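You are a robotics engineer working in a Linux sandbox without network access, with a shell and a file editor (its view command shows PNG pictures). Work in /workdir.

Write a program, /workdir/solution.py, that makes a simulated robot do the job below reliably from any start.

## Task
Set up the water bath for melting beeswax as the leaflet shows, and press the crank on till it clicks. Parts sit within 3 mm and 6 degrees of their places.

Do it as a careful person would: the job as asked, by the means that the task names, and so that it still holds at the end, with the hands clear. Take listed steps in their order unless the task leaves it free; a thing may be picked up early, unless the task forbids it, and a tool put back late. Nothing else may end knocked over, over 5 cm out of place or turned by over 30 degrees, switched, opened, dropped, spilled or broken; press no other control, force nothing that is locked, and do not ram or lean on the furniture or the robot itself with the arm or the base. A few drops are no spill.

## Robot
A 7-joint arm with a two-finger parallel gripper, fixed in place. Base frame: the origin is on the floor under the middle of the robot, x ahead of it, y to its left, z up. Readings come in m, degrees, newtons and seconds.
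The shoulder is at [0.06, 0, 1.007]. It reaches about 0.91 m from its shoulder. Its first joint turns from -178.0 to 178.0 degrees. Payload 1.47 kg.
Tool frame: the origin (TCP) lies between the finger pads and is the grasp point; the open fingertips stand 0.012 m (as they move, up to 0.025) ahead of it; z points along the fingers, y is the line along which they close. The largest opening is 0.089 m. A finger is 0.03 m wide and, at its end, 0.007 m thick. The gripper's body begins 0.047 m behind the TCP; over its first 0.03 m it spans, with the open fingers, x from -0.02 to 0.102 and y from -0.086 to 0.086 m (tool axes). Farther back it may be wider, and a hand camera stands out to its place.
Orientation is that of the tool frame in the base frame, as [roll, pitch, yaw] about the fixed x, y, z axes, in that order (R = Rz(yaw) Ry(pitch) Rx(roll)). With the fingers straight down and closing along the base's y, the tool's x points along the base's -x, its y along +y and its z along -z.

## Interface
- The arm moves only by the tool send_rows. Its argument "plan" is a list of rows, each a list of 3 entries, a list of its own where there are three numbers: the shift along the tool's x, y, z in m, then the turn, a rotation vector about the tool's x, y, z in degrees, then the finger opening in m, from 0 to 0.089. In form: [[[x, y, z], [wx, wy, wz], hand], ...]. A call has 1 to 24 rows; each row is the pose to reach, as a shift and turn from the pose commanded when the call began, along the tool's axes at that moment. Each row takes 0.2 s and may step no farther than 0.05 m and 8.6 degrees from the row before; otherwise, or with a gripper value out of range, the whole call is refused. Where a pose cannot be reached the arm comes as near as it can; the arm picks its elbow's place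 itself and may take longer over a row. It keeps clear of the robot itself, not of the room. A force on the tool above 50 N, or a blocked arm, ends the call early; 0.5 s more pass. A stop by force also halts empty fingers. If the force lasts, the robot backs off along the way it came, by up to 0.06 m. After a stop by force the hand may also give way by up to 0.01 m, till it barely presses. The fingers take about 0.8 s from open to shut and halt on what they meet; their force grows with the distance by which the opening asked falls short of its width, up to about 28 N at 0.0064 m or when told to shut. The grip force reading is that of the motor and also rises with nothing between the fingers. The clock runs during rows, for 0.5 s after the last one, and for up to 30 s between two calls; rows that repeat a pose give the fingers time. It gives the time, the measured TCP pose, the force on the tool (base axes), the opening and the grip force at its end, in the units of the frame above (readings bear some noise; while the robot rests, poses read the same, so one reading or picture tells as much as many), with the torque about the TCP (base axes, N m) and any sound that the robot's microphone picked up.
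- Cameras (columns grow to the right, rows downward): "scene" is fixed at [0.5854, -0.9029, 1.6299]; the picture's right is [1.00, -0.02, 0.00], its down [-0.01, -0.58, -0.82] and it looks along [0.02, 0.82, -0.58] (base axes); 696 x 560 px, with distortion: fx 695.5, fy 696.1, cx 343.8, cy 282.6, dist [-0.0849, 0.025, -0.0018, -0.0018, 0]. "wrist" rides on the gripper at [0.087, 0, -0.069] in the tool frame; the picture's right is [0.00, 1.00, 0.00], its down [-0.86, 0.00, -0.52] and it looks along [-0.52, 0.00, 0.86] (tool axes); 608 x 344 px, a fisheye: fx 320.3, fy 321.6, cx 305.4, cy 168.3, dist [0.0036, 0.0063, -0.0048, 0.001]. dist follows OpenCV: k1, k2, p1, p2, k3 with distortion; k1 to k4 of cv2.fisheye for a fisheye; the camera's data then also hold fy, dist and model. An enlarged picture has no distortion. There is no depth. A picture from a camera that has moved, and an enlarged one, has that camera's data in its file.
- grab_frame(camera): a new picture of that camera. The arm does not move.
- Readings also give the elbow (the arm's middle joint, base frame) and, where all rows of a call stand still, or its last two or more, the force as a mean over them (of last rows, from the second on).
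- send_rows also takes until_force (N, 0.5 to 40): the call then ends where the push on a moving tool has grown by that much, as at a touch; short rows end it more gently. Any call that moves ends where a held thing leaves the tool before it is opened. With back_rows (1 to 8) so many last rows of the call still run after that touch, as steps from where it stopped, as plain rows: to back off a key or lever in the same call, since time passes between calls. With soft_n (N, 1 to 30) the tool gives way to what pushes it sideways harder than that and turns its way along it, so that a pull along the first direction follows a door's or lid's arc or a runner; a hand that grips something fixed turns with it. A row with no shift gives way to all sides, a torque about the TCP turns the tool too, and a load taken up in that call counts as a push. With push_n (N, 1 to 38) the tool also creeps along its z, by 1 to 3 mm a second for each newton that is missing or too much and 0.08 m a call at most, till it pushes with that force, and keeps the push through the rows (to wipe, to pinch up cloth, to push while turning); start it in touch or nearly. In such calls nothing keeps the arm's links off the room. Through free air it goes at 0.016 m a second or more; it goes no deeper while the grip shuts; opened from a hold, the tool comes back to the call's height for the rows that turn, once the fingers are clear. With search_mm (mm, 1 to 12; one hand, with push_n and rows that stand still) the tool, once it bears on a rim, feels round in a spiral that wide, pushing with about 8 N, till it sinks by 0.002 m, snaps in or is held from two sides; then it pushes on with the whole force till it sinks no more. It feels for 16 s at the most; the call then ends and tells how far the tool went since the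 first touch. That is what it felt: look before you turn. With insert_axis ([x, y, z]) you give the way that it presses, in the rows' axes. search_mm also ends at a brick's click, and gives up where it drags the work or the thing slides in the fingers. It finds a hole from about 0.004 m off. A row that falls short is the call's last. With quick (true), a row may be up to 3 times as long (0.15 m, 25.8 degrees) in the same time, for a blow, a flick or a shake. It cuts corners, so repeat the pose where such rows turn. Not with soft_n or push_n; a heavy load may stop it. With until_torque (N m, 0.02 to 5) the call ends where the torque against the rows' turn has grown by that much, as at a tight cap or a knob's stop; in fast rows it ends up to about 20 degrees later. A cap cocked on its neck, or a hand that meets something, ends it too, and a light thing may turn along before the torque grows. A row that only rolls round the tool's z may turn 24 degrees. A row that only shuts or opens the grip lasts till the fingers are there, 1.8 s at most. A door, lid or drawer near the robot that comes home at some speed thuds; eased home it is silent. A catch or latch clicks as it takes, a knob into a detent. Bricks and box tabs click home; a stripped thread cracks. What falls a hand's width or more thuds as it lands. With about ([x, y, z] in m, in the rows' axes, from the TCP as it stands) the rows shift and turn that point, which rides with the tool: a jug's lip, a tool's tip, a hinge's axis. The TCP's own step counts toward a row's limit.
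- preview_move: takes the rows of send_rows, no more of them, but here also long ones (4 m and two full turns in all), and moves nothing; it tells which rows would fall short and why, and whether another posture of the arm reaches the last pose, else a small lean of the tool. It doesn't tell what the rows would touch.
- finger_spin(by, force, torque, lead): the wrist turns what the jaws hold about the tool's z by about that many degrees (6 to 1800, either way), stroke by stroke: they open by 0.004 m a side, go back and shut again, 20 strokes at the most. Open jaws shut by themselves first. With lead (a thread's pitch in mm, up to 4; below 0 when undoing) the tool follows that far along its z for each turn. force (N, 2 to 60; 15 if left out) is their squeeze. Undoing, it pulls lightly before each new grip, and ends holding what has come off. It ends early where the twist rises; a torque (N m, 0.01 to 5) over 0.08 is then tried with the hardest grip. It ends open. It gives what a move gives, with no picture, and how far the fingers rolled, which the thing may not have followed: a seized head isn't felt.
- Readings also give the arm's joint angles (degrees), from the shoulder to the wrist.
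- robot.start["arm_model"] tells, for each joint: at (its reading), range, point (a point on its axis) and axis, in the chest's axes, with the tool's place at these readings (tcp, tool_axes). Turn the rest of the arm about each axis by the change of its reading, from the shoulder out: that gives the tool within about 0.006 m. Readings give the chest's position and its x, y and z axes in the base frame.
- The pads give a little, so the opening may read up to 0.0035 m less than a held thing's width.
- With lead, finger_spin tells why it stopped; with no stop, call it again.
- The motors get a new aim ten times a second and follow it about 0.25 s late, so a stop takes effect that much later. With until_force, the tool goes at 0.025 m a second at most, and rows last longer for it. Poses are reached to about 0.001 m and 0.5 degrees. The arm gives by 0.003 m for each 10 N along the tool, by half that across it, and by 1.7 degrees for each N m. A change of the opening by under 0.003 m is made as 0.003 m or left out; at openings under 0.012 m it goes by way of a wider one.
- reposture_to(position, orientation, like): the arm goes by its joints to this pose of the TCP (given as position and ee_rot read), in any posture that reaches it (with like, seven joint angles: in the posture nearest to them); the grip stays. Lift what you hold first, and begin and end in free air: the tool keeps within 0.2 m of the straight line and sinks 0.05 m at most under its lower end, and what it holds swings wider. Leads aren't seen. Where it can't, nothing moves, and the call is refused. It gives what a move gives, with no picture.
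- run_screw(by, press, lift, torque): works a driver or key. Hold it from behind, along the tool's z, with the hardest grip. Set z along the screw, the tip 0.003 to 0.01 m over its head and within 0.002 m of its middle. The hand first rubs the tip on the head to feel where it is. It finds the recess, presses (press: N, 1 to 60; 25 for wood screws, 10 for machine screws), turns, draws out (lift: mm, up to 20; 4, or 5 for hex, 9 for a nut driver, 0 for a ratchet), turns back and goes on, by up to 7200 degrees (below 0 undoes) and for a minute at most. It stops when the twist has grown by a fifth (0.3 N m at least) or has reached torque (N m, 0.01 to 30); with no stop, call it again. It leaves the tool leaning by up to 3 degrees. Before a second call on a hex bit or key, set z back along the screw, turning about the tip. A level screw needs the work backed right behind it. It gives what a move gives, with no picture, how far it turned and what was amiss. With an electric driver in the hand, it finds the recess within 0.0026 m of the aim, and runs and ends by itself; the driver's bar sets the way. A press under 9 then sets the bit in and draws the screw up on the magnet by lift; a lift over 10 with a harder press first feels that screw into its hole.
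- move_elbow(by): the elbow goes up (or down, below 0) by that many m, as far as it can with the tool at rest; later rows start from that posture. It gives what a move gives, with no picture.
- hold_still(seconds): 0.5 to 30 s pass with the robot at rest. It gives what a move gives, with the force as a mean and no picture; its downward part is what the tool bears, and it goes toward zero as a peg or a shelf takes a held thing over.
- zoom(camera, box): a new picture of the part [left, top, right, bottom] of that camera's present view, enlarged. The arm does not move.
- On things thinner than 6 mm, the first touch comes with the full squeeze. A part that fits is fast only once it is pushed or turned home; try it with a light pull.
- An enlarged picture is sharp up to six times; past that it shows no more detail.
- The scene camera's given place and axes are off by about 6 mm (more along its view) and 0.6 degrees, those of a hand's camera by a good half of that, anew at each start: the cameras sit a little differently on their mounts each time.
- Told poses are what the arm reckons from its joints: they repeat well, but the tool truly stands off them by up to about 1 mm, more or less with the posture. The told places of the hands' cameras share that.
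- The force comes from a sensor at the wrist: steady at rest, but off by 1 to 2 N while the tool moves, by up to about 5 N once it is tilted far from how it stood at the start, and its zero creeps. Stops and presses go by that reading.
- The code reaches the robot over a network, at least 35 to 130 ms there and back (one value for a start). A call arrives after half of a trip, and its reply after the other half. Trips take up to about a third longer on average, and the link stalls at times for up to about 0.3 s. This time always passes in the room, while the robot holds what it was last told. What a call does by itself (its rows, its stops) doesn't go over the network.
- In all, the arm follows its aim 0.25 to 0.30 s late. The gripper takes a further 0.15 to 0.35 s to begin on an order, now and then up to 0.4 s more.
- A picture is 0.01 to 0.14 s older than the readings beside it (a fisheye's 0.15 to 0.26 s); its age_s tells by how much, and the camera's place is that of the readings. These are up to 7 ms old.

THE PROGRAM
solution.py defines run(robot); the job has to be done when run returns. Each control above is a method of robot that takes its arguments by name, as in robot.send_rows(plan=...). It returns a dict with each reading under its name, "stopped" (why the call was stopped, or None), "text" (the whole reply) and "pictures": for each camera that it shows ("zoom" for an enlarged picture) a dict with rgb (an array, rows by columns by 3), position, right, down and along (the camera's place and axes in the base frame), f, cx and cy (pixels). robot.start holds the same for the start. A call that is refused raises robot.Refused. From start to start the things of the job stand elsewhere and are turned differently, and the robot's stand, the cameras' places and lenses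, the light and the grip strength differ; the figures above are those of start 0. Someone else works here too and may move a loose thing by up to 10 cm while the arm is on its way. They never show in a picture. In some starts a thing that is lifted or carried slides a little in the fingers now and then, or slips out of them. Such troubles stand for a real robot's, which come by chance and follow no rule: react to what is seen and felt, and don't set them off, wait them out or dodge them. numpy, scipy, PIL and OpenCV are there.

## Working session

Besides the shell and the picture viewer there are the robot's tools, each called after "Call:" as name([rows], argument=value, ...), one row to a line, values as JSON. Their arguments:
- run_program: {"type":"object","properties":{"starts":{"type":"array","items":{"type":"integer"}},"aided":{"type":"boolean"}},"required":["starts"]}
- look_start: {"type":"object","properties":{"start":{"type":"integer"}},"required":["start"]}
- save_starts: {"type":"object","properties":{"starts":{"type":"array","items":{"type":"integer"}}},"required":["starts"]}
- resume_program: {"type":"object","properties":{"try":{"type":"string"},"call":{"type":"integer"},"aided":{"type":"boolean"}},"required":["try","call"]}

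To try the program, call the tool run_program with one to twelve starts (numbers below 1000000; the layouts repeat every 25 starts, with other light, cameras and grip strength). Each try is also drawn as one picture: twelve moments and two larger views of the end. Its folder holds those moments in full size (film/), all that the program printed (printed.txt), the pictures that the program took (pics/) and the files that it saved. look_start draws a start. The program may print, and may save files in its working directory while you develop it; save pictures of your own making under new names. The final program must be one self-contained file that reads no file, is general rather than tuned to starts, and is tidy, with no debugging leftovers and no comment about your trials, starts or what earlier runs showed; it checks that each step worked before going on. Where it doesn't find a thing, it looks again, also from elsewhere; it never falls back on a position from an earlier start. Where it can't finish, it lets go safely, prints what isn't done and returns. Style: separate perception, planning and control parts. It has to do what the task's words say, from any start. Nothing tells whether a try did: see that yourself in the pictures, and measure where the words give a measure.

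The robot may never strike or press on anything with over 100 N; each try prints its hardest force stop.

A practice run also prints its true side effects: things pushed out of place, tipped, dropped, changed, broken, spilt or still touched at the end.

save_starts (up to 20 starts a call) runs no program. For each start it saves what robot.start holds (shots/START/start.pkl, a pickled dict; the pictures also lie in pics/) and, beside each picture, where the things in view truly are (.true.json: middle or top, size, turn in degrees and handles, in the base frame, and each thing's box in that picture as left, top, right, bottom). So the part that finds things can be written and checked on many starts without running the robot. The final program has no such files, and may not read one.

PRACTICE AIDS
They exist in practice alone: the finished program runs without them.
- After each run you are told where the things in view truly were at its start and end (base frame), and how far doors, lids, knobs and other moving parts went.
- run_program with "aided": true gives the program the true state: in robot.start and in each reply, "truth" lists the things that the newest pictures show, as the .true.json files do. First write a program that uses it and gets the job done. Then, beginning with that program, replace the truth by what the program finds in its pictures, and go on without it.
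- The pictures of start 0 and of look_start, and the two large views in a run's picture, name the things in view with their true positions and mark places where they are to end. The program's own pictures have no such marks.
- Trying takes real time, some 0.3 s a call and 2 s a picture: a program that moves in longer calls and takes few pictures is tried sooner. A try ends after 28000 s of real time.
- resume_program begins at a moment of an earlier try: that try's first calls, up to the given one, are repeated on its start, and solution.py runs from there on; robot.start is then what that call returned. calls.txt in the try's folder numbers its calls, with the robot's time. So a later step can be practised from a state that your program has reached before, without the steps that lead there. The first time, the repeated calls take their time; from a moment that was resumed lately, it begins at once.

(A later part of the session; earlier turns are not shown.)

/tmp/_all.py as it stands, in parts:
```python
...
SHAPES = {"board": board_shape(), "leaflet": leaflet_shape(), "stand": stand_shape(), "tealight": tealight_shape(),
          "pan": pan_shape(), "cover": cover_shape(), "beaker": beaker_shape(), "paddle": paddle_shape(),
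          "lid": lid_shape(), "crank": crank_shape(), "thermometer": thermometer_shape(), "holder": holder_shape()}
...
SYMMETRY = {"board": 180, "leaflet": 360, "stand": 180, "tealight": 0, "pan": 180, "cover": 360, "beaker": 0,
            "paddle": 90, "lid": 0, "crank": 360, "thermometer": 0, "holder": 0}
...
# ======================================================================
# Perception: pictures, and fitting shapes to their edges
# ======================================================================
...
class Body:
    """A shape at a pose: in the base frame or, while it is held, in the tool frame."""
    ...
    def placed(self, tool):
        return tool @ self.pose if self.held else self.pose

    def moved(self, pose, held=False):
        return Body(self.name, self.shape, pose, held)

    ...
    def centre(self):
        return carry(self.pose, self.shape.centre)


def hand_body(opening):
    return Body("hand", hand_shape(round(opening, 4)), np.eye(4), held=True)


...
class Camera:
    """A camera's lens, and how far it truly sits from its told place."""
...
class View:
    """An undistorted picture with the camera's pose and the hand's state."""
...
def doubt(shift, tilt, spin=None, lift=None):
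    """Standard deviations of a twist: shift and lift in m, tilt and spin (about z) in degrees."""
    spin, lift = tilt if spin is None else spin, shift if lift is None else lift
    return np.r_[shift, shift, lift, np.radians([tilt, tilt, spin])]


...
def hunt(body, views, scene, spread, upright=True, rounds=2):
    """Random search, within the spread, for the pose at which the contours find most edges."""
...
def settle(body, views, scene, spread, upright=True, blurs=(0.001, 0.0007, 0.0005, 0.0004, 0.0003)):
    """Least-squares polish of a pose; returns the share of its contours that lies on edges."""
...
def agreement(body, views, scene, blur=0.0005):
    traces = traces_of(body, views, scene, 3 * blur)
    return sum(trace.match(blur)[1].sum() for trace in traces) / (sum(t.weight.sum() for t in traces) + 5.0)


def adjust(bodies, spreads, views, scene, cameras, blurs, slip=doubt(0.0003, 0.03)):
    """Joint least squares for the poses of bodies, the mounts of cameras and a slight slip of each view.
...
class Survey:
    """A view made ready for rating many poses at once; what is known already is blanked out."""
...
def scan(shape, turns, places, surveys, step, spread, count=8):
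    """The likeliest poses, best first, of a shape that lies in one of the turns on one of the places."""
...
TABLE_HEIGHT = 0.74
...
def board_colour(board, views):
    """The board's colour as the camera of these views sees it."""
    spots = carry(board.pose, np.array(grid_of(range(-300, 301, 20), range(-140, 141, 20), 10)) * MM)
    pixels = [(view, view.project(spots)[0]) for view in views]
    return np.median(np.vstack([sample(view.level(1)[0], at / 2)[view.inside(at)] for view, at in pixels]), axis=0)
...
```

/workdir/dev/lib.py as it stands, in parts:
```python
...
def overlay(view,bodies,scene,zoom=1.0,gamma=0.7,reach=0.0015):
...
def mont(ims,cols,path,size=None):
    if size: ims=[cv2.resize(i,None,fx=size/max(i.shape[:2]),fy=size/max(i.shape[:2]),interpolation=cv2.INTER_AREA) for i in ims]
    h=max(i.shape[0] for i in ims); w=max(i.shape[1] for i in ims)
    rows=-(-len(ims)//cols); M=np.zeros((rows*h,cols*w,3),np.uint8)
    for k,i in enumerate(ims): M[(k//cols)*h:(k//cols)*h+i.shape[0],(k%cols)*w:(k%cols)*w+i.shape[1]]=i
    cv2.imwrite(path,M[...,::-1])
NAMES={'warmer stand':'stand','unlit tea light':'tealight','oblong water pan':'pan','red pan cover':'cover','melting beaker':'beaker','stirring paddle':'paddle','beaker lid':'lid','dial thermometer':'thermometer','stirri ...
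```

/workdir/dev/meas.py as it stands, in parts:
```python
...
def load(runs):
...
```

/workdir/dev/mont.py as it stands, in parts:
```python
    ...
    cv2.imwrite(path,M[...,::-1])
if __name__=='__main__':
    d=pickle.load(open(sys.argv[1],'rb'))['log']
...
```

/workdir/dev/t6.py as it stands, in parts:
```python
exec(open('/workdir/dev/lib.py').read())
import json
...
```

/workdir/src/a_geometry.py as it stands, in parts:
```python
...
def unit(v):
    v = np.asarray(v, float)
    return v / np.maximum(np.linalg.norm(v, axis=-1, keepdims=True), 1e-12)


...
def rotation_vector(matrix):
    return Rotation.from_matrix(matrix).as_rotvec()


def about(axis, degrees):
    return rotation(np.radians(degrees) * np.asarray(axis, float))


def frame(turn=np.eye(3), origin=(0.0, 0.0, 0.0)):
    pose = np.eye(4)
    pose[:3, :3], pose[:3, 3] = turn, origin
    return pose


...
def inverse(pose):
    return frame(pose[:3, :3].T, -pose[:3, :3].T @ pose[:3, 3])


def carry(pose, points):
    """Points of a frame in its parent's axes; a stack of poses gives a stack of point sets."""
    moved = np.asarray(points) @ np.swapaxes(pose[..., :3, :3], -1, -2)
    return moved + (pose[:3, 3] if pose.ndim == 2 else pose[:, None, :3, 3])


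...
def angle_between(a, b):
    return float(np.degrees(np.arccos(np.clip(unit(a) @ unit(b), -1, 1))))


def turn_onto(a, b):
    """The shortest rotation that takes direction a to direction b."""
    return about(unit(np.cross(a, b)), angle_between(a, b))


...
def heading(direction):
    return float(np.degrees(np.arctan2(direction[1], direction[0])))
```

Call:
run_program(starts=[1,2,3,4,5,6,7,8,9,10,11,12])

```text
start 1: the program ran to its end; ended at 42 s after 34 calls; force stops 0; side effects: none; picture: runs/009_start1/film.png
truly, at the start (base frame, m): warmer stand middle [0.722, 0.213, 0.778], turned -45.0 degrees; unlit tea light middle [0.563, 0.153, 0.758], turned -45.0 degrees; oblong water pan middle [0.566, 0.335, 0.778], turned 59.0 degrees; red pan cover middle [0.872, 0.042, 0.766], turned 23.0 degrees; melting beaker middle [0.386, 0.33, 0.793], turned 159.0 degrees; stirring paddle middle [0.485, 0.221, 0.806], turned -63.0 degrees; beaker lid middle [0.623, 0.093, 0.758], turned -45.0 degrees; dial thermometer middle [0.857, -0.128, 0.756], turned -79.0 degrees; stirring crank middle [0.644, -0.012, 0.754], turned 84.0 degrees
truly, at the end (base frame, m): warmer stand middle [0.722, 0.213, 0.778], turned -45.0 degrees; unlit tea light middle [0.563, 0.153, 0.758], turned -45.0 degrees; oblong water pan middle [0.566, 0.335, 0.778], turned 59.0 degrees; red pan cover middle [0.872, 0.042, 0.766], turned 23.0 degrees; melting beaker middle [0.386, 0.33, 0.793], turned 159.0 degrees; stirring paddle middle [0.485, 0.221, 0.806], turned -63.0 degrees; beaker lid middle [0.623, 0.093, 0.758], turned -45.0 degrees; dial thermometer middle [0.857, -0.128, 0.756], turned -79.0 degrees; stirring crank middle [0.644, -0.012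, 0.754], turned 84.0 degrees; beige prep board middle [0.687, 0.177, 0.745], turned -45.0 degrees; water bath leaflet middle [0.892, 0.382, 0.873], turned -45.0 degrees

start 2: the program ran to its end; ended at 35 s after 30 calls; force stops 0; side effects: none; picture: runs/009_start2/film.png
truly, at the start (base frame, m): warmer stand middle [0.668, -0.353, 0.778], turned -7.0 degrees; unlit tea light middle [0.506, -0.34, 0.758], turned -90.0 degrees; oblong water pan middle [0.685, -0.182, 0.778], turned -38.0 degrees; red pan cover middle [0.629, -0.605, 0.766], turned -87.0 degrees; melting beaker middle [0.508, -0.124, 0.793], turned -86.0 degrees; stirring paddle middle [0.523, -0.244, 0.806], turned -5.0 degrees; beaker lid middle [0.5, -0.544, 0.758], turned -150.0 degrees; dial thermometer middle [0.484, -0.716, 0.768], turned -44.0 degrees; stirring crank middle [0.435, -0.402, 0.755], turned 80.0 degrees
truly, at the end (base frame, m): warmer stand middle [0.668, -0.353, 0.778], turned -7.0 degrees; unlit tea light middle [0.506, -0.34, 0.758], turned -90.0 degrees; oblong water pan middle [0.685, -0.182, 0.778], turned -38.0 degrees; red pan cover middle [0.629, -0.605, 0.766], turned -87.0 degrees; melting beaker middle [0.508, -0.124, 0.793], turned -86.0 degrees; stirring paddle middle [0.523, -0.244, 0.806], turned -5.0 degrees; beaker lid middle [0.5, -0.544, 0.758], turned -150.0 degrees; dial thermometer middle [0.484, -0.716, 0.768], turned -44.0 degrees; stirring crank middle [0.435, -0.402, 0.755], turned 80.0 degrees; beige prep board middle [0.611, -0.41, 0.745], turned -90.0 degrees; water bath leaflet middle [0.901, -0.41, 0.873], turned -90.0 degrees

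start 3: the program ran to its end; ended at 40 s after 32 calls; force stops 0; side effects: none; picture: runs/009_start3/film.png
truly, at the start (base frame, m): warmer stand middle [0.663, 0.062, 0.778], turned -139.0 degrees; unlit tea light middle [0.482, 0.128, 0.758], turned -27.0 degrees; oblong water pan middle [0.553, 0.266, 0.778], turned 40.0 degrees; red pan cover middle [0.848, -0.011, 0.766], turned -43.0 degrees; melting beaker middle [0.327, 0.282, 0.793], turned -38.0 degrees; stirring paddle middle [0.43, 0.174, 0.806], turned -56.0 degrees; beaker lid middle [0.523, -0.037, 0.756], turned -37.0 degrees; dial thermometer middle [0.681, -0.157, 0.768], turned -124.0 degrees; stirring crank middle [0.588, -0.092, 0.754], turned 94.0 degrees
truly, at the end (base frame, m): warmer stand middle [0.663, 0.062, 0.778], turned -139.0 degrees; unlit tea light middle [0.482, 0.128, 0.758], turned -27.0 degrees; oblong water pan middle [0.553, 0.266, 0.778], turned 40.0 degrees; red pan cover middle [0.848, -0.011, 0.766], turned -43.0 degrees; melting beaker middle [0.327, 0.282, 0.793], turned -38.0 degrees; stirring paddle middle [0.43, 0.174, 0.806], turned -56.0 degrees; beaker lid middle [0.523, -0.037, 0.756], turned -37.0 degrees; dial thermometer middle [0.681, -0.157, 0.768], turned -124.0 degrees; stirring crank middle [0.588, -0.092, 0.754], turned 94.0 degrees; beige prep board middle [0.616, 0.107, 0.745], turned -45.0 degrees; water bath leaflet middle [0.821, 0.312, 0.873], turned -45.0 degrees

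start 4: the program ran to its end; ended at 39 s after 32 calls; force stops 0; side effects: none; picture: runs/009_start4/film.png
truly, at the start (base frame, m): warmer stand middle [0.539, -0.437, 0.778], turned -107.0 degrees; unlit tea light middle [0.406, -0.34, 0.758], turned -90.0 degrees; oblong water pan middle [0.593, -0.187, 0.778], turned 66.0 degrees; red pan cover middle [0.556, -0.61, 0.766], turned 0.0 degrees; melting beaker middle [0.459, -0.109, 0.793], turned -19.0 degrees; stirring paddle middle [0.441, -0.263, 0.806], turned -86.0 degrees; beaker lid middle [0.342, -0.241, 0.755], turned 171.0 degrees; dial thermometer middle [0.542, -0.696, 0.768], turned -4.0 degrees; stirring crank middle [0.363, -0.517, 0.76], turned -80.0 degrees
truly, at the end (base frame, m): warmer stand middle [0.539, -0.437, 0.778], turned -107.0 degrees; unlit tea light middle [0.406, -0.34, 0.758], turned -90.0 degrees; oblong water pan middle [0.593, -0.187, 0.778], turned 66.0 degrees; red pan cover middle [0.556, -0.61, 0.766], turned 0.0 degrees; melting beaker middle [0.459, -0.109, 0.793], turned -19.0 degrees; stirring paddle middle [0.441, -0.263, 0.806], turned -86.0 degrees; beaker lid middle [0.342, -0.241, 0.755], turned 171.0 degrees; dial thermometer middle [0.542, -0.696, 0.768], turned -4.0 degrees; stirring crank middle [0.363, -0.517, 0.76], turned -80.0 degrees; beige prep board middle [0.511, -0.41, 0.745], turned -90.0 degrees; water bath leaflet middle [0.801, -0.41, 0.873], turned -90.0 degrees

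start 5: the program ran to its end; ended at 36 s after 30 calls; force stops 0; side effects: none; picture: runs/009_start5/film.png
truly, at the start (base frame, m): warmer stand middle [0.502, -0.321, 0.778], turned -163.0 degrees; unlit tea light middle [0.356, -0.24, 0.758], turned -90.0 degrees; oblong water pan middle [0.558, -0.137, 0.778], turned 105.0 degrees; red pan cover middle [0.557, -0.5, 0.766], turned -85.0 degrees; melting beaker middle [0.322, -0.014, 0.793], turned -146.0 degrees; stirring paddle middle [0.395, -0.161, 0.806], turned -26.0 degrees; beaker lid middle [0.329, -0.34, 0.758], turned -169.0 degrees; dial thermometer middle [0.478, -0.598, 0.761], turned 144.0 degrees; stirring crank middle [0.337, -0.445, 0.76], turned 102.0 degrees; beige prep board middle [0.461, -0.31, 0.745], turned -90.0 degrees; water bath leaflet middle [0.751, -0.31, 0.873], turned -90.0 degrees
truly, at the end (base frame, m): warmer stand middle [0.502, -0.321, 0.778], turned -163.0 degrees; unlit tea light middle [0.356, -0.24, 0.758], turned -90.0 degrees; oblong water pan middle [0.558, -0.137, 0.778], turned 105.0 degrees; red pan cover middle [0.557, -0.5, 0.766], turned -85.0 degrees; melting beaker middle [0.322, -0.014, 0.793], turned -146.0 degrees; stirring paddle middle [0.395, -0.161, 0.806], turned -26.0 degrees; beaker lid middle [0.329, -0.34, 0.758], turned -169.0 degrees; dial thermometer middle [0.478, -0.598, 0.761], turned 144.0 degrees; stirring crank middle [0.337, -0.445, 0.76], turned 102.0 degrees; beige prep board middle [0.461, -0.31, 0.745], turned -90.0 degrees; water bath leaflet middle [0.751, -0.31, 0.873], turned -90.0 degrees
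elbow [-69. -73.  56. 139.  31.  84.  54.] [-67. -70.  56. 139.  29.  83.  56.] 2.2 (0.0001414213562373013, 0.0)
elbow [-76. -53.  41. 154.  68.  64. -59.] [-73. -51.  39. 154.  66.  62. -58.] 2.2 (0.0001000000000000445, 0.0)

start 6: the program ran to its end; ended at 43 s after 34 calls; force stops 0; side effects: none; picture: runs/009_start6/film.png
truly, at the start (base frame, m): warmer stand middle [0.721, 0.143, 0.778], turned -50.0 degrees; unlit tea light middle [0.536, 0.171, 0.758], turned 81.0 degrees; oblong water pan middle [0.584, 0.351, 0.778], turned 44.0 degrees; red pan cover middle [0.911, 0.036, 0.766], turned 145.0 degrees; melting beaker middle [0.491, 0.406, 0.793], turned 22.0 degrees; stirring paddle middle [0.704, 0.321, 0.806], turned 137.0 degrees; beaker lid middle [0.607, 0.046, 0.758], turned 18.0 degrees; dial thermometer middle [0.833, -0.102, 0.768], turned 10.0 degrees; stirring crank middle [0.698, 0.013, 0.765], turned -46.0 degrees
truly, at the end (base frame, m): warmer stand middle [0.721, 0.143, 0.778], turned -50.0 degrees; unlit tea light middle [0.536, 0.171, 0.758], turned 81.0 degrees; oblong water pan middle [0.584, 0.351, 0.778], turned 44.0 degrees; red pan cover middle [0.911, 0.036, 0.766], turned 145.0 degrees; melting beaker middle [0.491, 0.406, 0.793], turned 22.0 degrees; stirring paddle middle [0.704, 0.321, 0.806], turned 137.0 degrees; beaker lid middle [0.607, 0.046, 0.758], turned 18.0 degrees; dial thermometer middle [0.833, -0.102, 0.768], turned 10.0 degrees; stirring crank middle [0.698, 0.013, 0.765], turned -46.0 degrees; beige prep board middle [0.689, 0.175, 0.745], turned -46.0 degrees; water bath leaflet middle [0.892, 0.382, 0.873], turned -45.0 degrees

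start 7: the program ran to its end; ended at 35 s after 30 calls; force stops 0; side effects: none; picture: runs/009_start7/film.png
truly, at the start (base frame, m): warmer stand middle [0.543, -0.334, 0.778], turned 88.0 degrees; unlit tea light middle [0.36, -0.217, 0.758], turned 138.0 degrees; oblong water pan middle [0.528, -0.071, 0.778], turned -3.0 degrees; red pan cover middle [0.499, -0.585, 0.766], turned -179.0 degrees; melting beaker middle [0.346, 0.018, 0.793], turned 89.0 degrees; stirring paddle middle [0.36, -0.1, 0.806], turned 97.0 degrees; beaker lid middle [0.316, -0.307, 0.758], turned 11.0 degrees; dial thermometer middle [0.34, -0.579, 0.772], turned 175.0 degrees; stirring crank middle [0.421, -0.384, 0.76], turned -50.0 degrees; thermometer holder middle [0.356, -0.57, 0.778], turned -90.0 degrees; beige prep board middle [0.461, -0.31, 0.745], turned -90.0 degrees
truly, at the end (base frame, m): warmer stand middle [0.543, -0.334, 0.778], turned 88.0 degrees; unlit tea light middle [0.36, -0.217, 0.758], turned 138.0 degrees; oblong water pan middle [0.528, -0.071, 0.778], turned -3.0 degrees; red pan cover middle [0.499, -0.585, 0.766], turned -179.0 degrees; melting beaker middle [0.346, 0.018, 0.793], turned 89.0 degrees; stirring paddle middle [0.36, -0.1, 0.806], turned 97.0 degrees; beaker lid middle [0.316, -0.307, 0.758], turned 11.0 degrees; dial thermometer middle [0.34, -0.579, 0.772], turned 175.0 degrees; stirring crank middle [0.421, -0.384, 0.76], turned -50.0 degrees; beige prep board middle [0.461, -0.31, 0.745], turned -90.0 degrees; water bath leaflet middle [0.751, -0.31, 0.873], turned -90.0 degrees

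start 8: the program ran to its end; ended at 41 s after 32 calls; force stops 0; side effects: none; picture: runs/009_start8/film.png
truly, at the start (base frame, m): warmer stand middle [0.643, -0.376, 0.778], turned -113.0 degrees; unlit tea light middle [0.493, -0.281, 0.758], turned 1.0 degrees; oblong water pan middle [0.637, -0.2, 0.778], turned -4.0 degrees; red pan cover middle [0.634, -0.606, 0.766], turned -30.0 degrees; melting beaker middle [0.436, -0.125, 0.793], turned -72.0 degrees; stirring paddle middle [0.462, -0.221, 0.806], turned 77.0 degrees; beaker lid middle [0.392, -0.311, 0.755], turned -136.0 degrees; dial thermometer middle [0.489, -0.576, 0.768], turned -143.0 degrees; stirring crank middle [0.388, -0.47, 0.754], turned 92.0 degrees
truly, at the end (base frame, m): warmer stand middle [0.643, -0.376, 0.778], turned -113.0 degrees; unlit tea light middle [0.493, -0.281, 0.758], turned 1.0 degrees; oblong water pan middle [0.637, -0.2, 0.778], turned -4.0 degrees; red pan cover middle [0.634, -0.606, 0.766], turned -30.0 degrees; melting beaker middle [0.436, -0.125, 0.793], turned -72.0 degrees; stirring paddle middle [0.462, -0.221, 0.806], turned 77.0 degrees; beaker lid middle [0.392, -0.311, 0.755], turned -136.0 degrees; dial thermometer middle [0.489, -0.576, 0.768], turned -143.0 degrees; stirring crank middle [0.388, -0.47, 0.754], turned 92.0 degrees; beige prep board middle [0.561, -0.41, 0.745], turned -90.0 degrees; water bath leaflet middle [0.851, -0.41, 0.873], turned -90.0 degrees

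start 9: the program ran to its end; ended at 43 s after 32 calls; force stops 0; side effects: none; picture: runs/009_start9/film.png
truly, at the start (base frame, m): warmer stand middle [0.679, 0.257, 0.778], turned -46.0 degrees; unlit tea light middle [0.519, 0.2, 0.758], turned -46.0 degrees; oblong water pan middle [0.514, 0.403, 0.778], turned -99.0 degrees; red pan cover middle [0.834, 0.136, 0.766], turned 126.0 degrees; melting beaker middle [0.398, 0.327, 0.793], turned -46.0 degrees; stirring paddle middle [0.46, 0.262, 0.806], turned -46.0 degrees; beaker lid middle [0.561, 0.106, 0.758], turned 107.0 degrees; dial thermometer middle [0.683, -0.017, 0.768], turned -2.0 degrees; stirring crank middle [0.684, 0.087, 0.76], turned 35.0 degrees; beige prep board middle [0.643, 0.223, 0.745], turned -46.0 degrees
truly, at the end (base frame, m): warmer stand middle [0.679, 0.257, 0.778], turned -46.0 degrees; unlit tea light middle [0.519, 0.2, 0.758], turned -46.0 degrees; oblong water pan middle [0.514, 0.403, 0.778], turned -99.0 degrees; red pan cover middle [0.834, 0.136, 0.766], turned 126.0 degrees; melting beaker middle [0.398, 0.327, 0.793], turned -46.0 degrees; stirring paddle middle [0.46, 0.262, 0.806], turned -46.0 degrees; beaker lid middle [0.561, 0.106, 0.758], turned 107.0 degrees; dial thermometer middle [0.683, -0.017, 0.768], turned -2.0 degrees; stirring crank middle [0.684, 0.087, 0.76], turned 35.0 degrees; beige prep board middle [0.643, 0.223, 0.745], turned -46.0 degrees; water bath leaflet middle [0.856, 0.418, 0.873], turned -45.0 degrees

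start 10: the program ran to its end; ended at 43 s after 34 calls; force stops 0; side effects: none; picture: runs/009_start10/film.png
truly, at the start (base frame, m): warmer stand middle [0.682, 0.262, 0.778], turned -144.0 degrees; unlit tea light middle [0.528, 0.188, 0.758], turned -45.0 degrees; oblong water pan middle [0.566, 0.414, 0.778], turned 39.0 degrees; red pan cover middle [0.848, 0.121, 0.766], turned 99.0 degrees; melting beaker middle [0.386, 0.41, 0.793], turned 94.0 degrees; stirring paddle middle [0.482, 0.233, 0.806], turned -7.0 degrees; beaker lid middle [0.574, 0.05, 0.755], turned 120.0 degrees; dial thermometer middle [0.808, -0.107, 0.768], turned -69.0 degrees; stirring crank middle [0.672, 0.096, 0.76], turned 73.0 degrees
truly, at the end (base frame, m): warmer stand middle [0.682, 0.262, 0.778], turned -144.0 degrees; unlit tea light middle [0.528, 0.188, 0.758], turned -45.0 degrees; oblong water pan middle [0.566, 0.414, 0.778], turned 39.0 degrees; red pan cover middle [0.848, 0.121, 0.766], turned 99.0 degrees; melting beaker middle [0.386, 0.41, 0.793], turned 94.0 degrees; stirring paddle middle [0.482, 0.233, 0.806], turned -7.0 degrees; beaker lid middle [0.574, 0.05, 0.755], turned 120.0 degrees; dial thermometer middle [0.808, -0.107, 0.768], turned -69.0 degrees; stirring crank middle [0.672, 0.096, 0.76], turned 73.0 degrees; beige prep board middle [0.651, 0.213, 0.745], turned -45.0 degrees; water bath leaflet middle [0.856, 0.418, 0.873], turned -45.0 degrees

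start 11: the program ran to its end; ended at 46 s after 36 calls; force stops 0; side effects: none; picture: runs/009_start11/film.png
truly, at the start (base frame, m): warmer stand middle [0.373, 0.535, 0.778], turned 17.0 degrees; unlit tea light middle [0.34, 0.356, 0.758], turned 0.0 degrees; oblong water pan middle [0.174, 0.498, 0.778], turned -109.0 degrees; red pan cover middle [0.663, 0.521, 0.766], turned 24.0 degrees; melting beaker middle [0.124, 0.332, 0.793], turned 43.0 degrees; stirring paddle middle [0.273, 0.366, 0.806], turned 88.0 degrees; beaker lid middle [0.41, 0.291, 0.755], turned -101.0 degrees; dial thermometer middle [0.723, 0.311, 0.758], turned 87.0 degrees; stirring crank middle [0.491, 0.321, 0.76], turned 0.0 degrees; beige prep board middle [0.41, 0.461, 0.745], turned 0.0 degrees
truly, at the end (base frame, m): warmer stand middle [0.373, 0.535, 0.778], turned 17.0 degrees; unlit tea light middle [0.34, 0.356, 0.758], turned 0.0 degrees; oblong water pan middle [0.174, 0.498, 0.778], turned -109.0 degrees; red pan cover middle [0.663, 0.521, 0.766], turned 24.0 degrees; melting beaker middle [0.124, 0.332, 0.793], turned 43.0 degrees; stirring paddle middle [0.273, 0.366, 0.806], turned 88.0 degrees; beaker lid middle [0.41, 0.291, 0.755], turned -101.0 degrees; dial thermometer middle [0.723, 0.311, 0.758], turned 87.0 degrees; stirring crank middle [0.491, 0.321, 0.76], turned 0.0 degrees; beige prep board middle [0.41, 0.461, 0.745], turned 0.0 degrees; water bath leaflet middle [0.41, 0.751, 0.873], turned 0.0 degrees

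start 12: the program ran to its end; ended at 44 s after 36 calls; force stops 0; side effects: none; picture: runs/009_start12/film.png
truly, at the start (base frame, m): warmer stand middle [0.672, 0.288, 0.778], turned -140.0 degrees; unlit tea light middle [0.528, 0.188, 0.758], turned -45.0 degrees; oblong water pan middle [0.579, 0.394, 0.778], turned -144.0 degrees; red pan cover middle [0.824, 0.103, 0.766], turned 45.0 degrees; melting beaker middle [0.374, 0.368, 0.793], turned 172.0 degrees; stirring paddle middle [0.495, 0.252, 0.806], turned -157.0 degrees; beaker lid middle [0.692, 0.108, 0.758], turned -34.0 degrees; dial thermometer middle [0.845, 0.002, 0.768], turned 145.0 degrees; stirring crank middle [0.641, 0.012, 0.761], turned -177.0 degrees; beige prep board middle [0.651, 0.213, 0.745], turned -45.0 degrees
truly, at the end (base frame, m): warmer stand middle [0.672, 0.288, 0.778], turned -140.0 degrees; unlit tea light middle [0.528, 0.188, 0.758], turned -45.0 degrees; oblong water pan middle [0.579, 0.394, 0.778], turned -144.0 degrees; red pan cover middle [0.824, 0.103, 0.766], turned 45.0 degrees; melting beaker middle [0.374, 0.368, 0.793], turned 172.0 degrees; stirring paddle middle [0.495, 0.252, 0.806], turned -157.0 degrees; beaker lid middle [0.692, 0.108, 0.758], turned -34.0 degrees; dial thermometer middle [0.845, 0.002, 0.768], turned 145.0 degrees; stirring crank middle [0.641, 0.012, 0.761], turned -177.0 degrees; beige prep board middle [0.651, 0.213, 0.745], turned -45.0 degrees; water bath leaflet middle [0.856, 0.418, 0.873], turned -45.0 degrees
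```

```bash
cd /workdir && cat > src/f_world.py <<'E'
# ======================================================================
# Perception: what stands where
# ======================================================================

BOARD_THICKNESS = 0.01

# The directions of a thing that may point down while it lies still, the usual ones first.
RESTS = {"stand": [[-Z]], "pan": [[-Z], [Y, X]], "holder": [[-Z]], "cover": [[-Z], [(0.08, 0, 1)]],
         "tealight": [[-Z], [Z, X]], "lid": [[-Z], [(0.36, 0, -0.93), Z]], "beaker": [[-Z], [X]],
         "paddle": [[-Z], [(1, 1, 0), (1, 1, 0.3)]],
         "crank": [[(0.09, 1, 0), (0.09, -1, 0), -Z], [(-0.2, 0, 1), (0.09, 1, 0.4), (0.09, -1, 0.4),
                                                       (0.09, 1, -0.4), (0.09, -1, -0.4)]],
         "thermometer": [[X, (1, 0, -0.3)], [(1, 0, -0.5), (1, 0, 0.3), Z]]}

# The least share of a thing's contours that has to lie on edges of the pictures.
LEAST_AGREEMENT = {"beaker": 0.3, "thermometer": 0.36, "holder": 0.35, "pan": 0.42}


def rest_turns(name, downs, degrees):
    """Orientations of a thing that rests in one of the given ways, turned about the vertical in steps."""
    turns = []
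    for down in unit(downs):
        tip = about(X, 180) if down[2] > 0.999 else turn_onto(down, -Z)
        period = SYMMETRY[name] if abs(down[2]) > 0.999 else 360
        turns += [about(Z, yaw) @ tip for yaw in np.arange(0, max(period, 1), degrees)]
    return turns


def align_camera(camera, body, views, spread):
    """Corrects a camera's mount so that its views show a known body where it is."""
    seen = body.moved(body.pose, body.held)
    hunt(seen, views, [], spread, rounds=3)
    view = views[0]
    error = inverse(view.told) @ body.placed(view.tool) @ inverse(seen.placed(view.tool)) @ view.pose
    camera.error = np.r_[error[:3, 3], rotation_vector(error[:3, :3])]


class World:
    """The things on the table, as far as they have been found."""

    def __init__(self):
        self.bodies, self.table = {}, TABLE_HEIGHT

    def __getitem__(self, name):
        return self.bodies[name]

    def add(self, body):
        self.bodies[body.name] = body

    def standing(self, without=()):
        return [body for body in self.bodies.values() if not body.held and body.name not in without]

    def others(self, name):
        return [body for body in self.bodies.values() if body.name != name]

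    def ground(self, points):
        """The points dropped onto the board or the table."""
        local = carry(inverse(self["board"].pose), points)
        on_board = (np.abs(local[:, :2]) < self["board"].shape.high[:2]).all(1)
        return np.c_[points[:, :2], self.table + BOARD_THICKNESS * on_board]

    def places(self, step, near=None, radius=0.0):
        """A grid of places on and round the board, or near a point."""
        if near is None:
            grid = np.stack(np.meshgrid(np.arange(-0.44, 0.44, step), np.arange(-0.22, 0.2, step), [0.0]), -1)
            return self.ground(carry(self["board"].pose, grid.reshape(-1, 3)))
        grid = np.stack(np.meshgrid(*[np.arange(-radius, radius, step)] * 2, [0.0]), -1).reshape(-1, 3)
        return self.ground(near + grid[np.linalg.norm(grid, axis=1) < radius])

    def fit(self, body, views, spread):
        """Draws a body onto the pictures' edges, starting within the spread; returns its agreement."""
        hunt(body, views, self.others(body.name), spread)
        return settle(body, views, self.others(body.name), spread)

    def find(self, name, views, near=None, radius=0.0):
        """Searches the views for a thing that lies on the board or the table; returns its body or None."""
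        shape, others = SHAPES[name], self.others(name)
        surveys = [Survey(view, [body for body in others if body.name != "board"]) for view in views]
        step = float(np.clip(shape.radius / 6, 0.005, 0.009))
        degrees = min(15.0, np.degrees(1.3 * step / shape.radius))
        lean = 1.0 if shape.radius > 0.05 else 7.0
        least, best = LEAST_AGREEMENT.get(name, 0.5), (0.0, None)
        for downs in RESTS[name]:
            found = scan(shape, rest_turns(name, downs, degrees), self.places(step, near, radius), surveys, step,
                         doubt(0.5 * step, lean, 0.5 * degrees, 0.003))
            for pose, rating in found[:3]:
                if rating > 0.75 * found[0][1]:
                    body = Body(name, shape, pose)
                    share = self.fit(body, views, doubt(0.0015, 0.5 * lean, 0.15 * degrees))
                    DBG.append((name, round(rating, 2), round(share, 2), body.centre.round(3), round(angle_between(body.pose[:3, 2], Z))))
                    best = max(best, (share, body), key=lambda item: item[0])
            if best[0] > least + 0.15:
                break
        return best[1] if best[0] > least else None

    def calibrate(self, eyes, views):
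        """Works out both cameras' true mounts from views of the fingers and the board."""
        board = self["board"]
        wrist, scene = ([view for view in views if view.camera is camera] for camera in (eyes.wrist, eyes.scene))
        align_camera(eyes.wrist, hand_body(wrist[0].opening), wrist, doubt(0.004, 0.02))
        hunt(board, wrist, [], doubt(0.012, 0.02, 1.0, 0.005), rounds=3)
        align_camera(eyes.scene, board, scene, doubt(0.012, 0.4, 1.0, 0.008))
        self.refine(eyes, views, [0.002, 0.0015, 0.001, 0.001])
        eyes.wrist.beige, eyes.scene.beige = board_colour(board, wrist), board_colour(board, scene)

    def refine(self, eyes, views, blurs):
        """Adjusts the cameras and all sharp-edged things together."""
        bodies = [self[name] for name in ("board", "stand", "cover", "pan", "lid", "tealight") if name in self.bodies]
        hand = hand_body(next(view.opening for view in views if view.camera is eyes.wrist))
        adjust(bodies + [hand], [doubt(0.005, 0.1 if body.name == "board" else 2, 1) for body in bodies], views,
               self.standing(), [eyes.wrist, eyes.scene], blurs)
        self.table = self["board"].centre[2] - BOARD_THICKNESS / 2


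DBG = []
E
cat > dev/t7.py <<'E'
exec(open('/workdir/dev/lib.py').read())
import json,types
def truth(s):
    t={}
    for f in glob.glob(f'/workdir/shots/{s%25}/pics/*.true.json')+glob.glob(f'/workdir/shots/{s%25+25}/pics/*.true.json'):
        t.update({NAMES.get(x['name']):x for x in json.load(open(f))['things']})
    return t
def loadviews(path):
    d=pickle.load(open(path,'rb')); st=d['start']
    eyes=types.SimpleNamespace(wrist=Camera('wrist',st['pictures']['wrist'],doubt(0.004,0.4)),scene=Camera('scene',st['pictures']['scene'],doubt(0.008,0.7)))
    views=[]
    for e in d['views']:
        v=View.__new__(View); v.__dict__.update(e); v.camera=getattr(eyes,e['camera']); v._levels={}; v._oriented=None; views.append(v)
    return d,eyes,views
def level(p): return frame(about(Z,heading(p[:3,0])),p[:3,3])
def do(s,path,show=False,verbose=False):
    d,eyes,views=loadviews(path); tr=truth(s); DBG.clear()
    w=World(); w.add(Body('board',SHAPES['board'],level(d['board'])))
    views=views[1:]
    t0=time.time(); w.calibrate(eyes,views); t1=time.time()
    e0=eyes.wrist.error.copy()
    lf=Body('leaflet',SHAPES['leaflet'],w['board'].pose@frame(origin=(0,0.1935,0))); w.add(lf)
    out=[]
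    for n in ('stand','cover','tealight','lid','pan','paddle','crank','holder','beaker','thermometer'):
        t2=time.time(); b=w.find(n,views)
        if b is None: out.append(f'{n[:5]}:MISSING'); continue
        w.add(b)
        if n=='pan': w.refine(eyes,views,[0.001,0.0007,0.0005,0.0004,0.0004])
    for n,b in w.bodies.items():
        if n in tr and n not in('leaflet','board'): out.append(f"{n[:5]}:{np.linalg.norm(b.centre-tr[n]['centre'])*1000:.1f}/{abs(angle_between(b.pose[:3,2],Z)-tr[n]['tilt']):.0f}/{agreement(b,views,w.others(n)):.2f}")
    print(s,'%.0f+%.0fs'%(t1-t0,time.time()-t1),' '.join(out),'tab %.4f'%w.table,((eyes.wrist.error-e0)*1000).round(1),flush=True)
    if verbose:
        for x in DBG: print('   ',x)
    if show: mont([overlay(v,w.standing(),w.standing()) for v in views],4,'/workdir/pics/a.png',500)
    return w,eyes,views
if __name__=='__main__':
    ss=[int(a) for a in sys.argv[1:]]
    for s in ss: do(s,sorted(glob.glob(f'/workdir/runs/0[01][089]_start{s}/data.pkl'))[-1],len(ss)==1,len(ss)==1)
E
python3 dev/t7.py 1
```

```text
1 1+41s stand:0.8/0/0.69 cover:1.5/0/0.80 teali:1.7/178/0.71 lid:1.2/1/0.90 pan:1.1/0/0.63 paddl:1.3/0/0.79 crank:0.8/2/0.79 beake:1.5/0/0.48 therm:2.1/0/0.71 tab 0.7376 [ 0.1  0.1 -0.1  0.7 -1.   0.4]
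    ('stand', np.float64(0.74), np.float64(0.64), array([0.722, 0.212, 0.777]), 0)
    ('stand', np.float64(0.74), np.float64(0.64), array([0.722, 0.212, 0.777]), 0)
    ('stand', np.float64(0.74), np.float64(0.64), array([0.722, 0.212, 0.777]), 0)
    ('cover', np.float64(0.83), np.float64(0.72), array([0.873, 0.041, 0.766]), 1)
    ('cover', np.float64(0.79), np.float64(0.66), array([0.873, 0.041, 0.765]), 2)
    ('cover', np.float64(0.75), np.float64(0.65), array([0.873, 0.041, 0.765]), 0)
    ('tealight', np.float64(0.74), np.float64(0.61), array([0.563, 0.152, 0.757]), 1)
    ('tealight', np.float64(0.74), np.float64(0.61), array([0.563, 0.152, 0.757]), 1)
    ('tealight', np.float64(0.74), np.float64(0.61), array([0.563, 0.152, 0.757]), 1)
    ('tealight', np.float64(0.72), np.float64(0.64), array([0.563, 0.151, 0.758]), 178)
    ('tealight', np.float64(0.72), np.float64(0.64), array([0.563, 0.151, 0.758]), 178)
    ('lid', np.float64(0.86), np.float64(0.76), array([0.623, 0.092, 0.757]), 1)
    ('lid', np.float64(0.86), np.float64(0.76), array([0.623, 0.092, 0.757]), 1)
    ('lid', np.float64(0.86), np.float64(0.76), array([0.623, 0.092, 0.757]), 1)
    ('pan', np.float64(0.75), np.float64(0.59), array([0.566, 0.334, 0.777]), 1)
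    ('pan', np.float64(0.75), np.float64(0.6), array([0.566, 0.334, 0.777]), 1)
    ('pan', np.float64(0.74), np.float64(0.6), array([0.566, 0.334, 0.777]), 0)
    ('paddle', np.float64(0.76), np.float64(0.79), array([0.485, 0.22 , 0.806]), 0)
    ('paddle', np.float64(0.76), np.float64(0.79), array([0.485, 0.22 , 0.806]), 0)
    ('paddle', np.float64(0.74), np.float64(0.79), array([0.485, 0.22 , 0.806]), 0)
    ('crank', np.float64(0.61), np.float64(0.79), array([ 0.644, -0.013,  0.754]), 92)
    ('crank', np.float64(0.6), np.float64(0.79), array([ 0.644, -0.013,  0.754]), 92)
    ('holder', np.float64(0.76), np.float64(0.74), array([ 0.797, -0.082,  0.777]), 0)
    ('holder', np.float64(0.75), np.float64(0.74), array([ 0.797, -0.082,  0.777]), 0)
    ('holder', np.float64(0.75), np.float64(0.74), array([ 0.797, -0.082,  0.777]), 0)
    ('beaker', np.float64(0.47), np.float64(0.48), array([0.386, 0.329, 0.792]), 0)
    ('beaker', np.float64(0.47), np.float64(0.48), array([0.386, 0.329, 0.792]), 0)
    ('beaker', np.float64(0.46), np.float64(0.48), array([0.386, 0.329, 0.792]), 0)
    ('thermometer', np.float64(0.62), np.float64(0.71), array([ 0.858, -0.13 ,  0.756]), 64)
```

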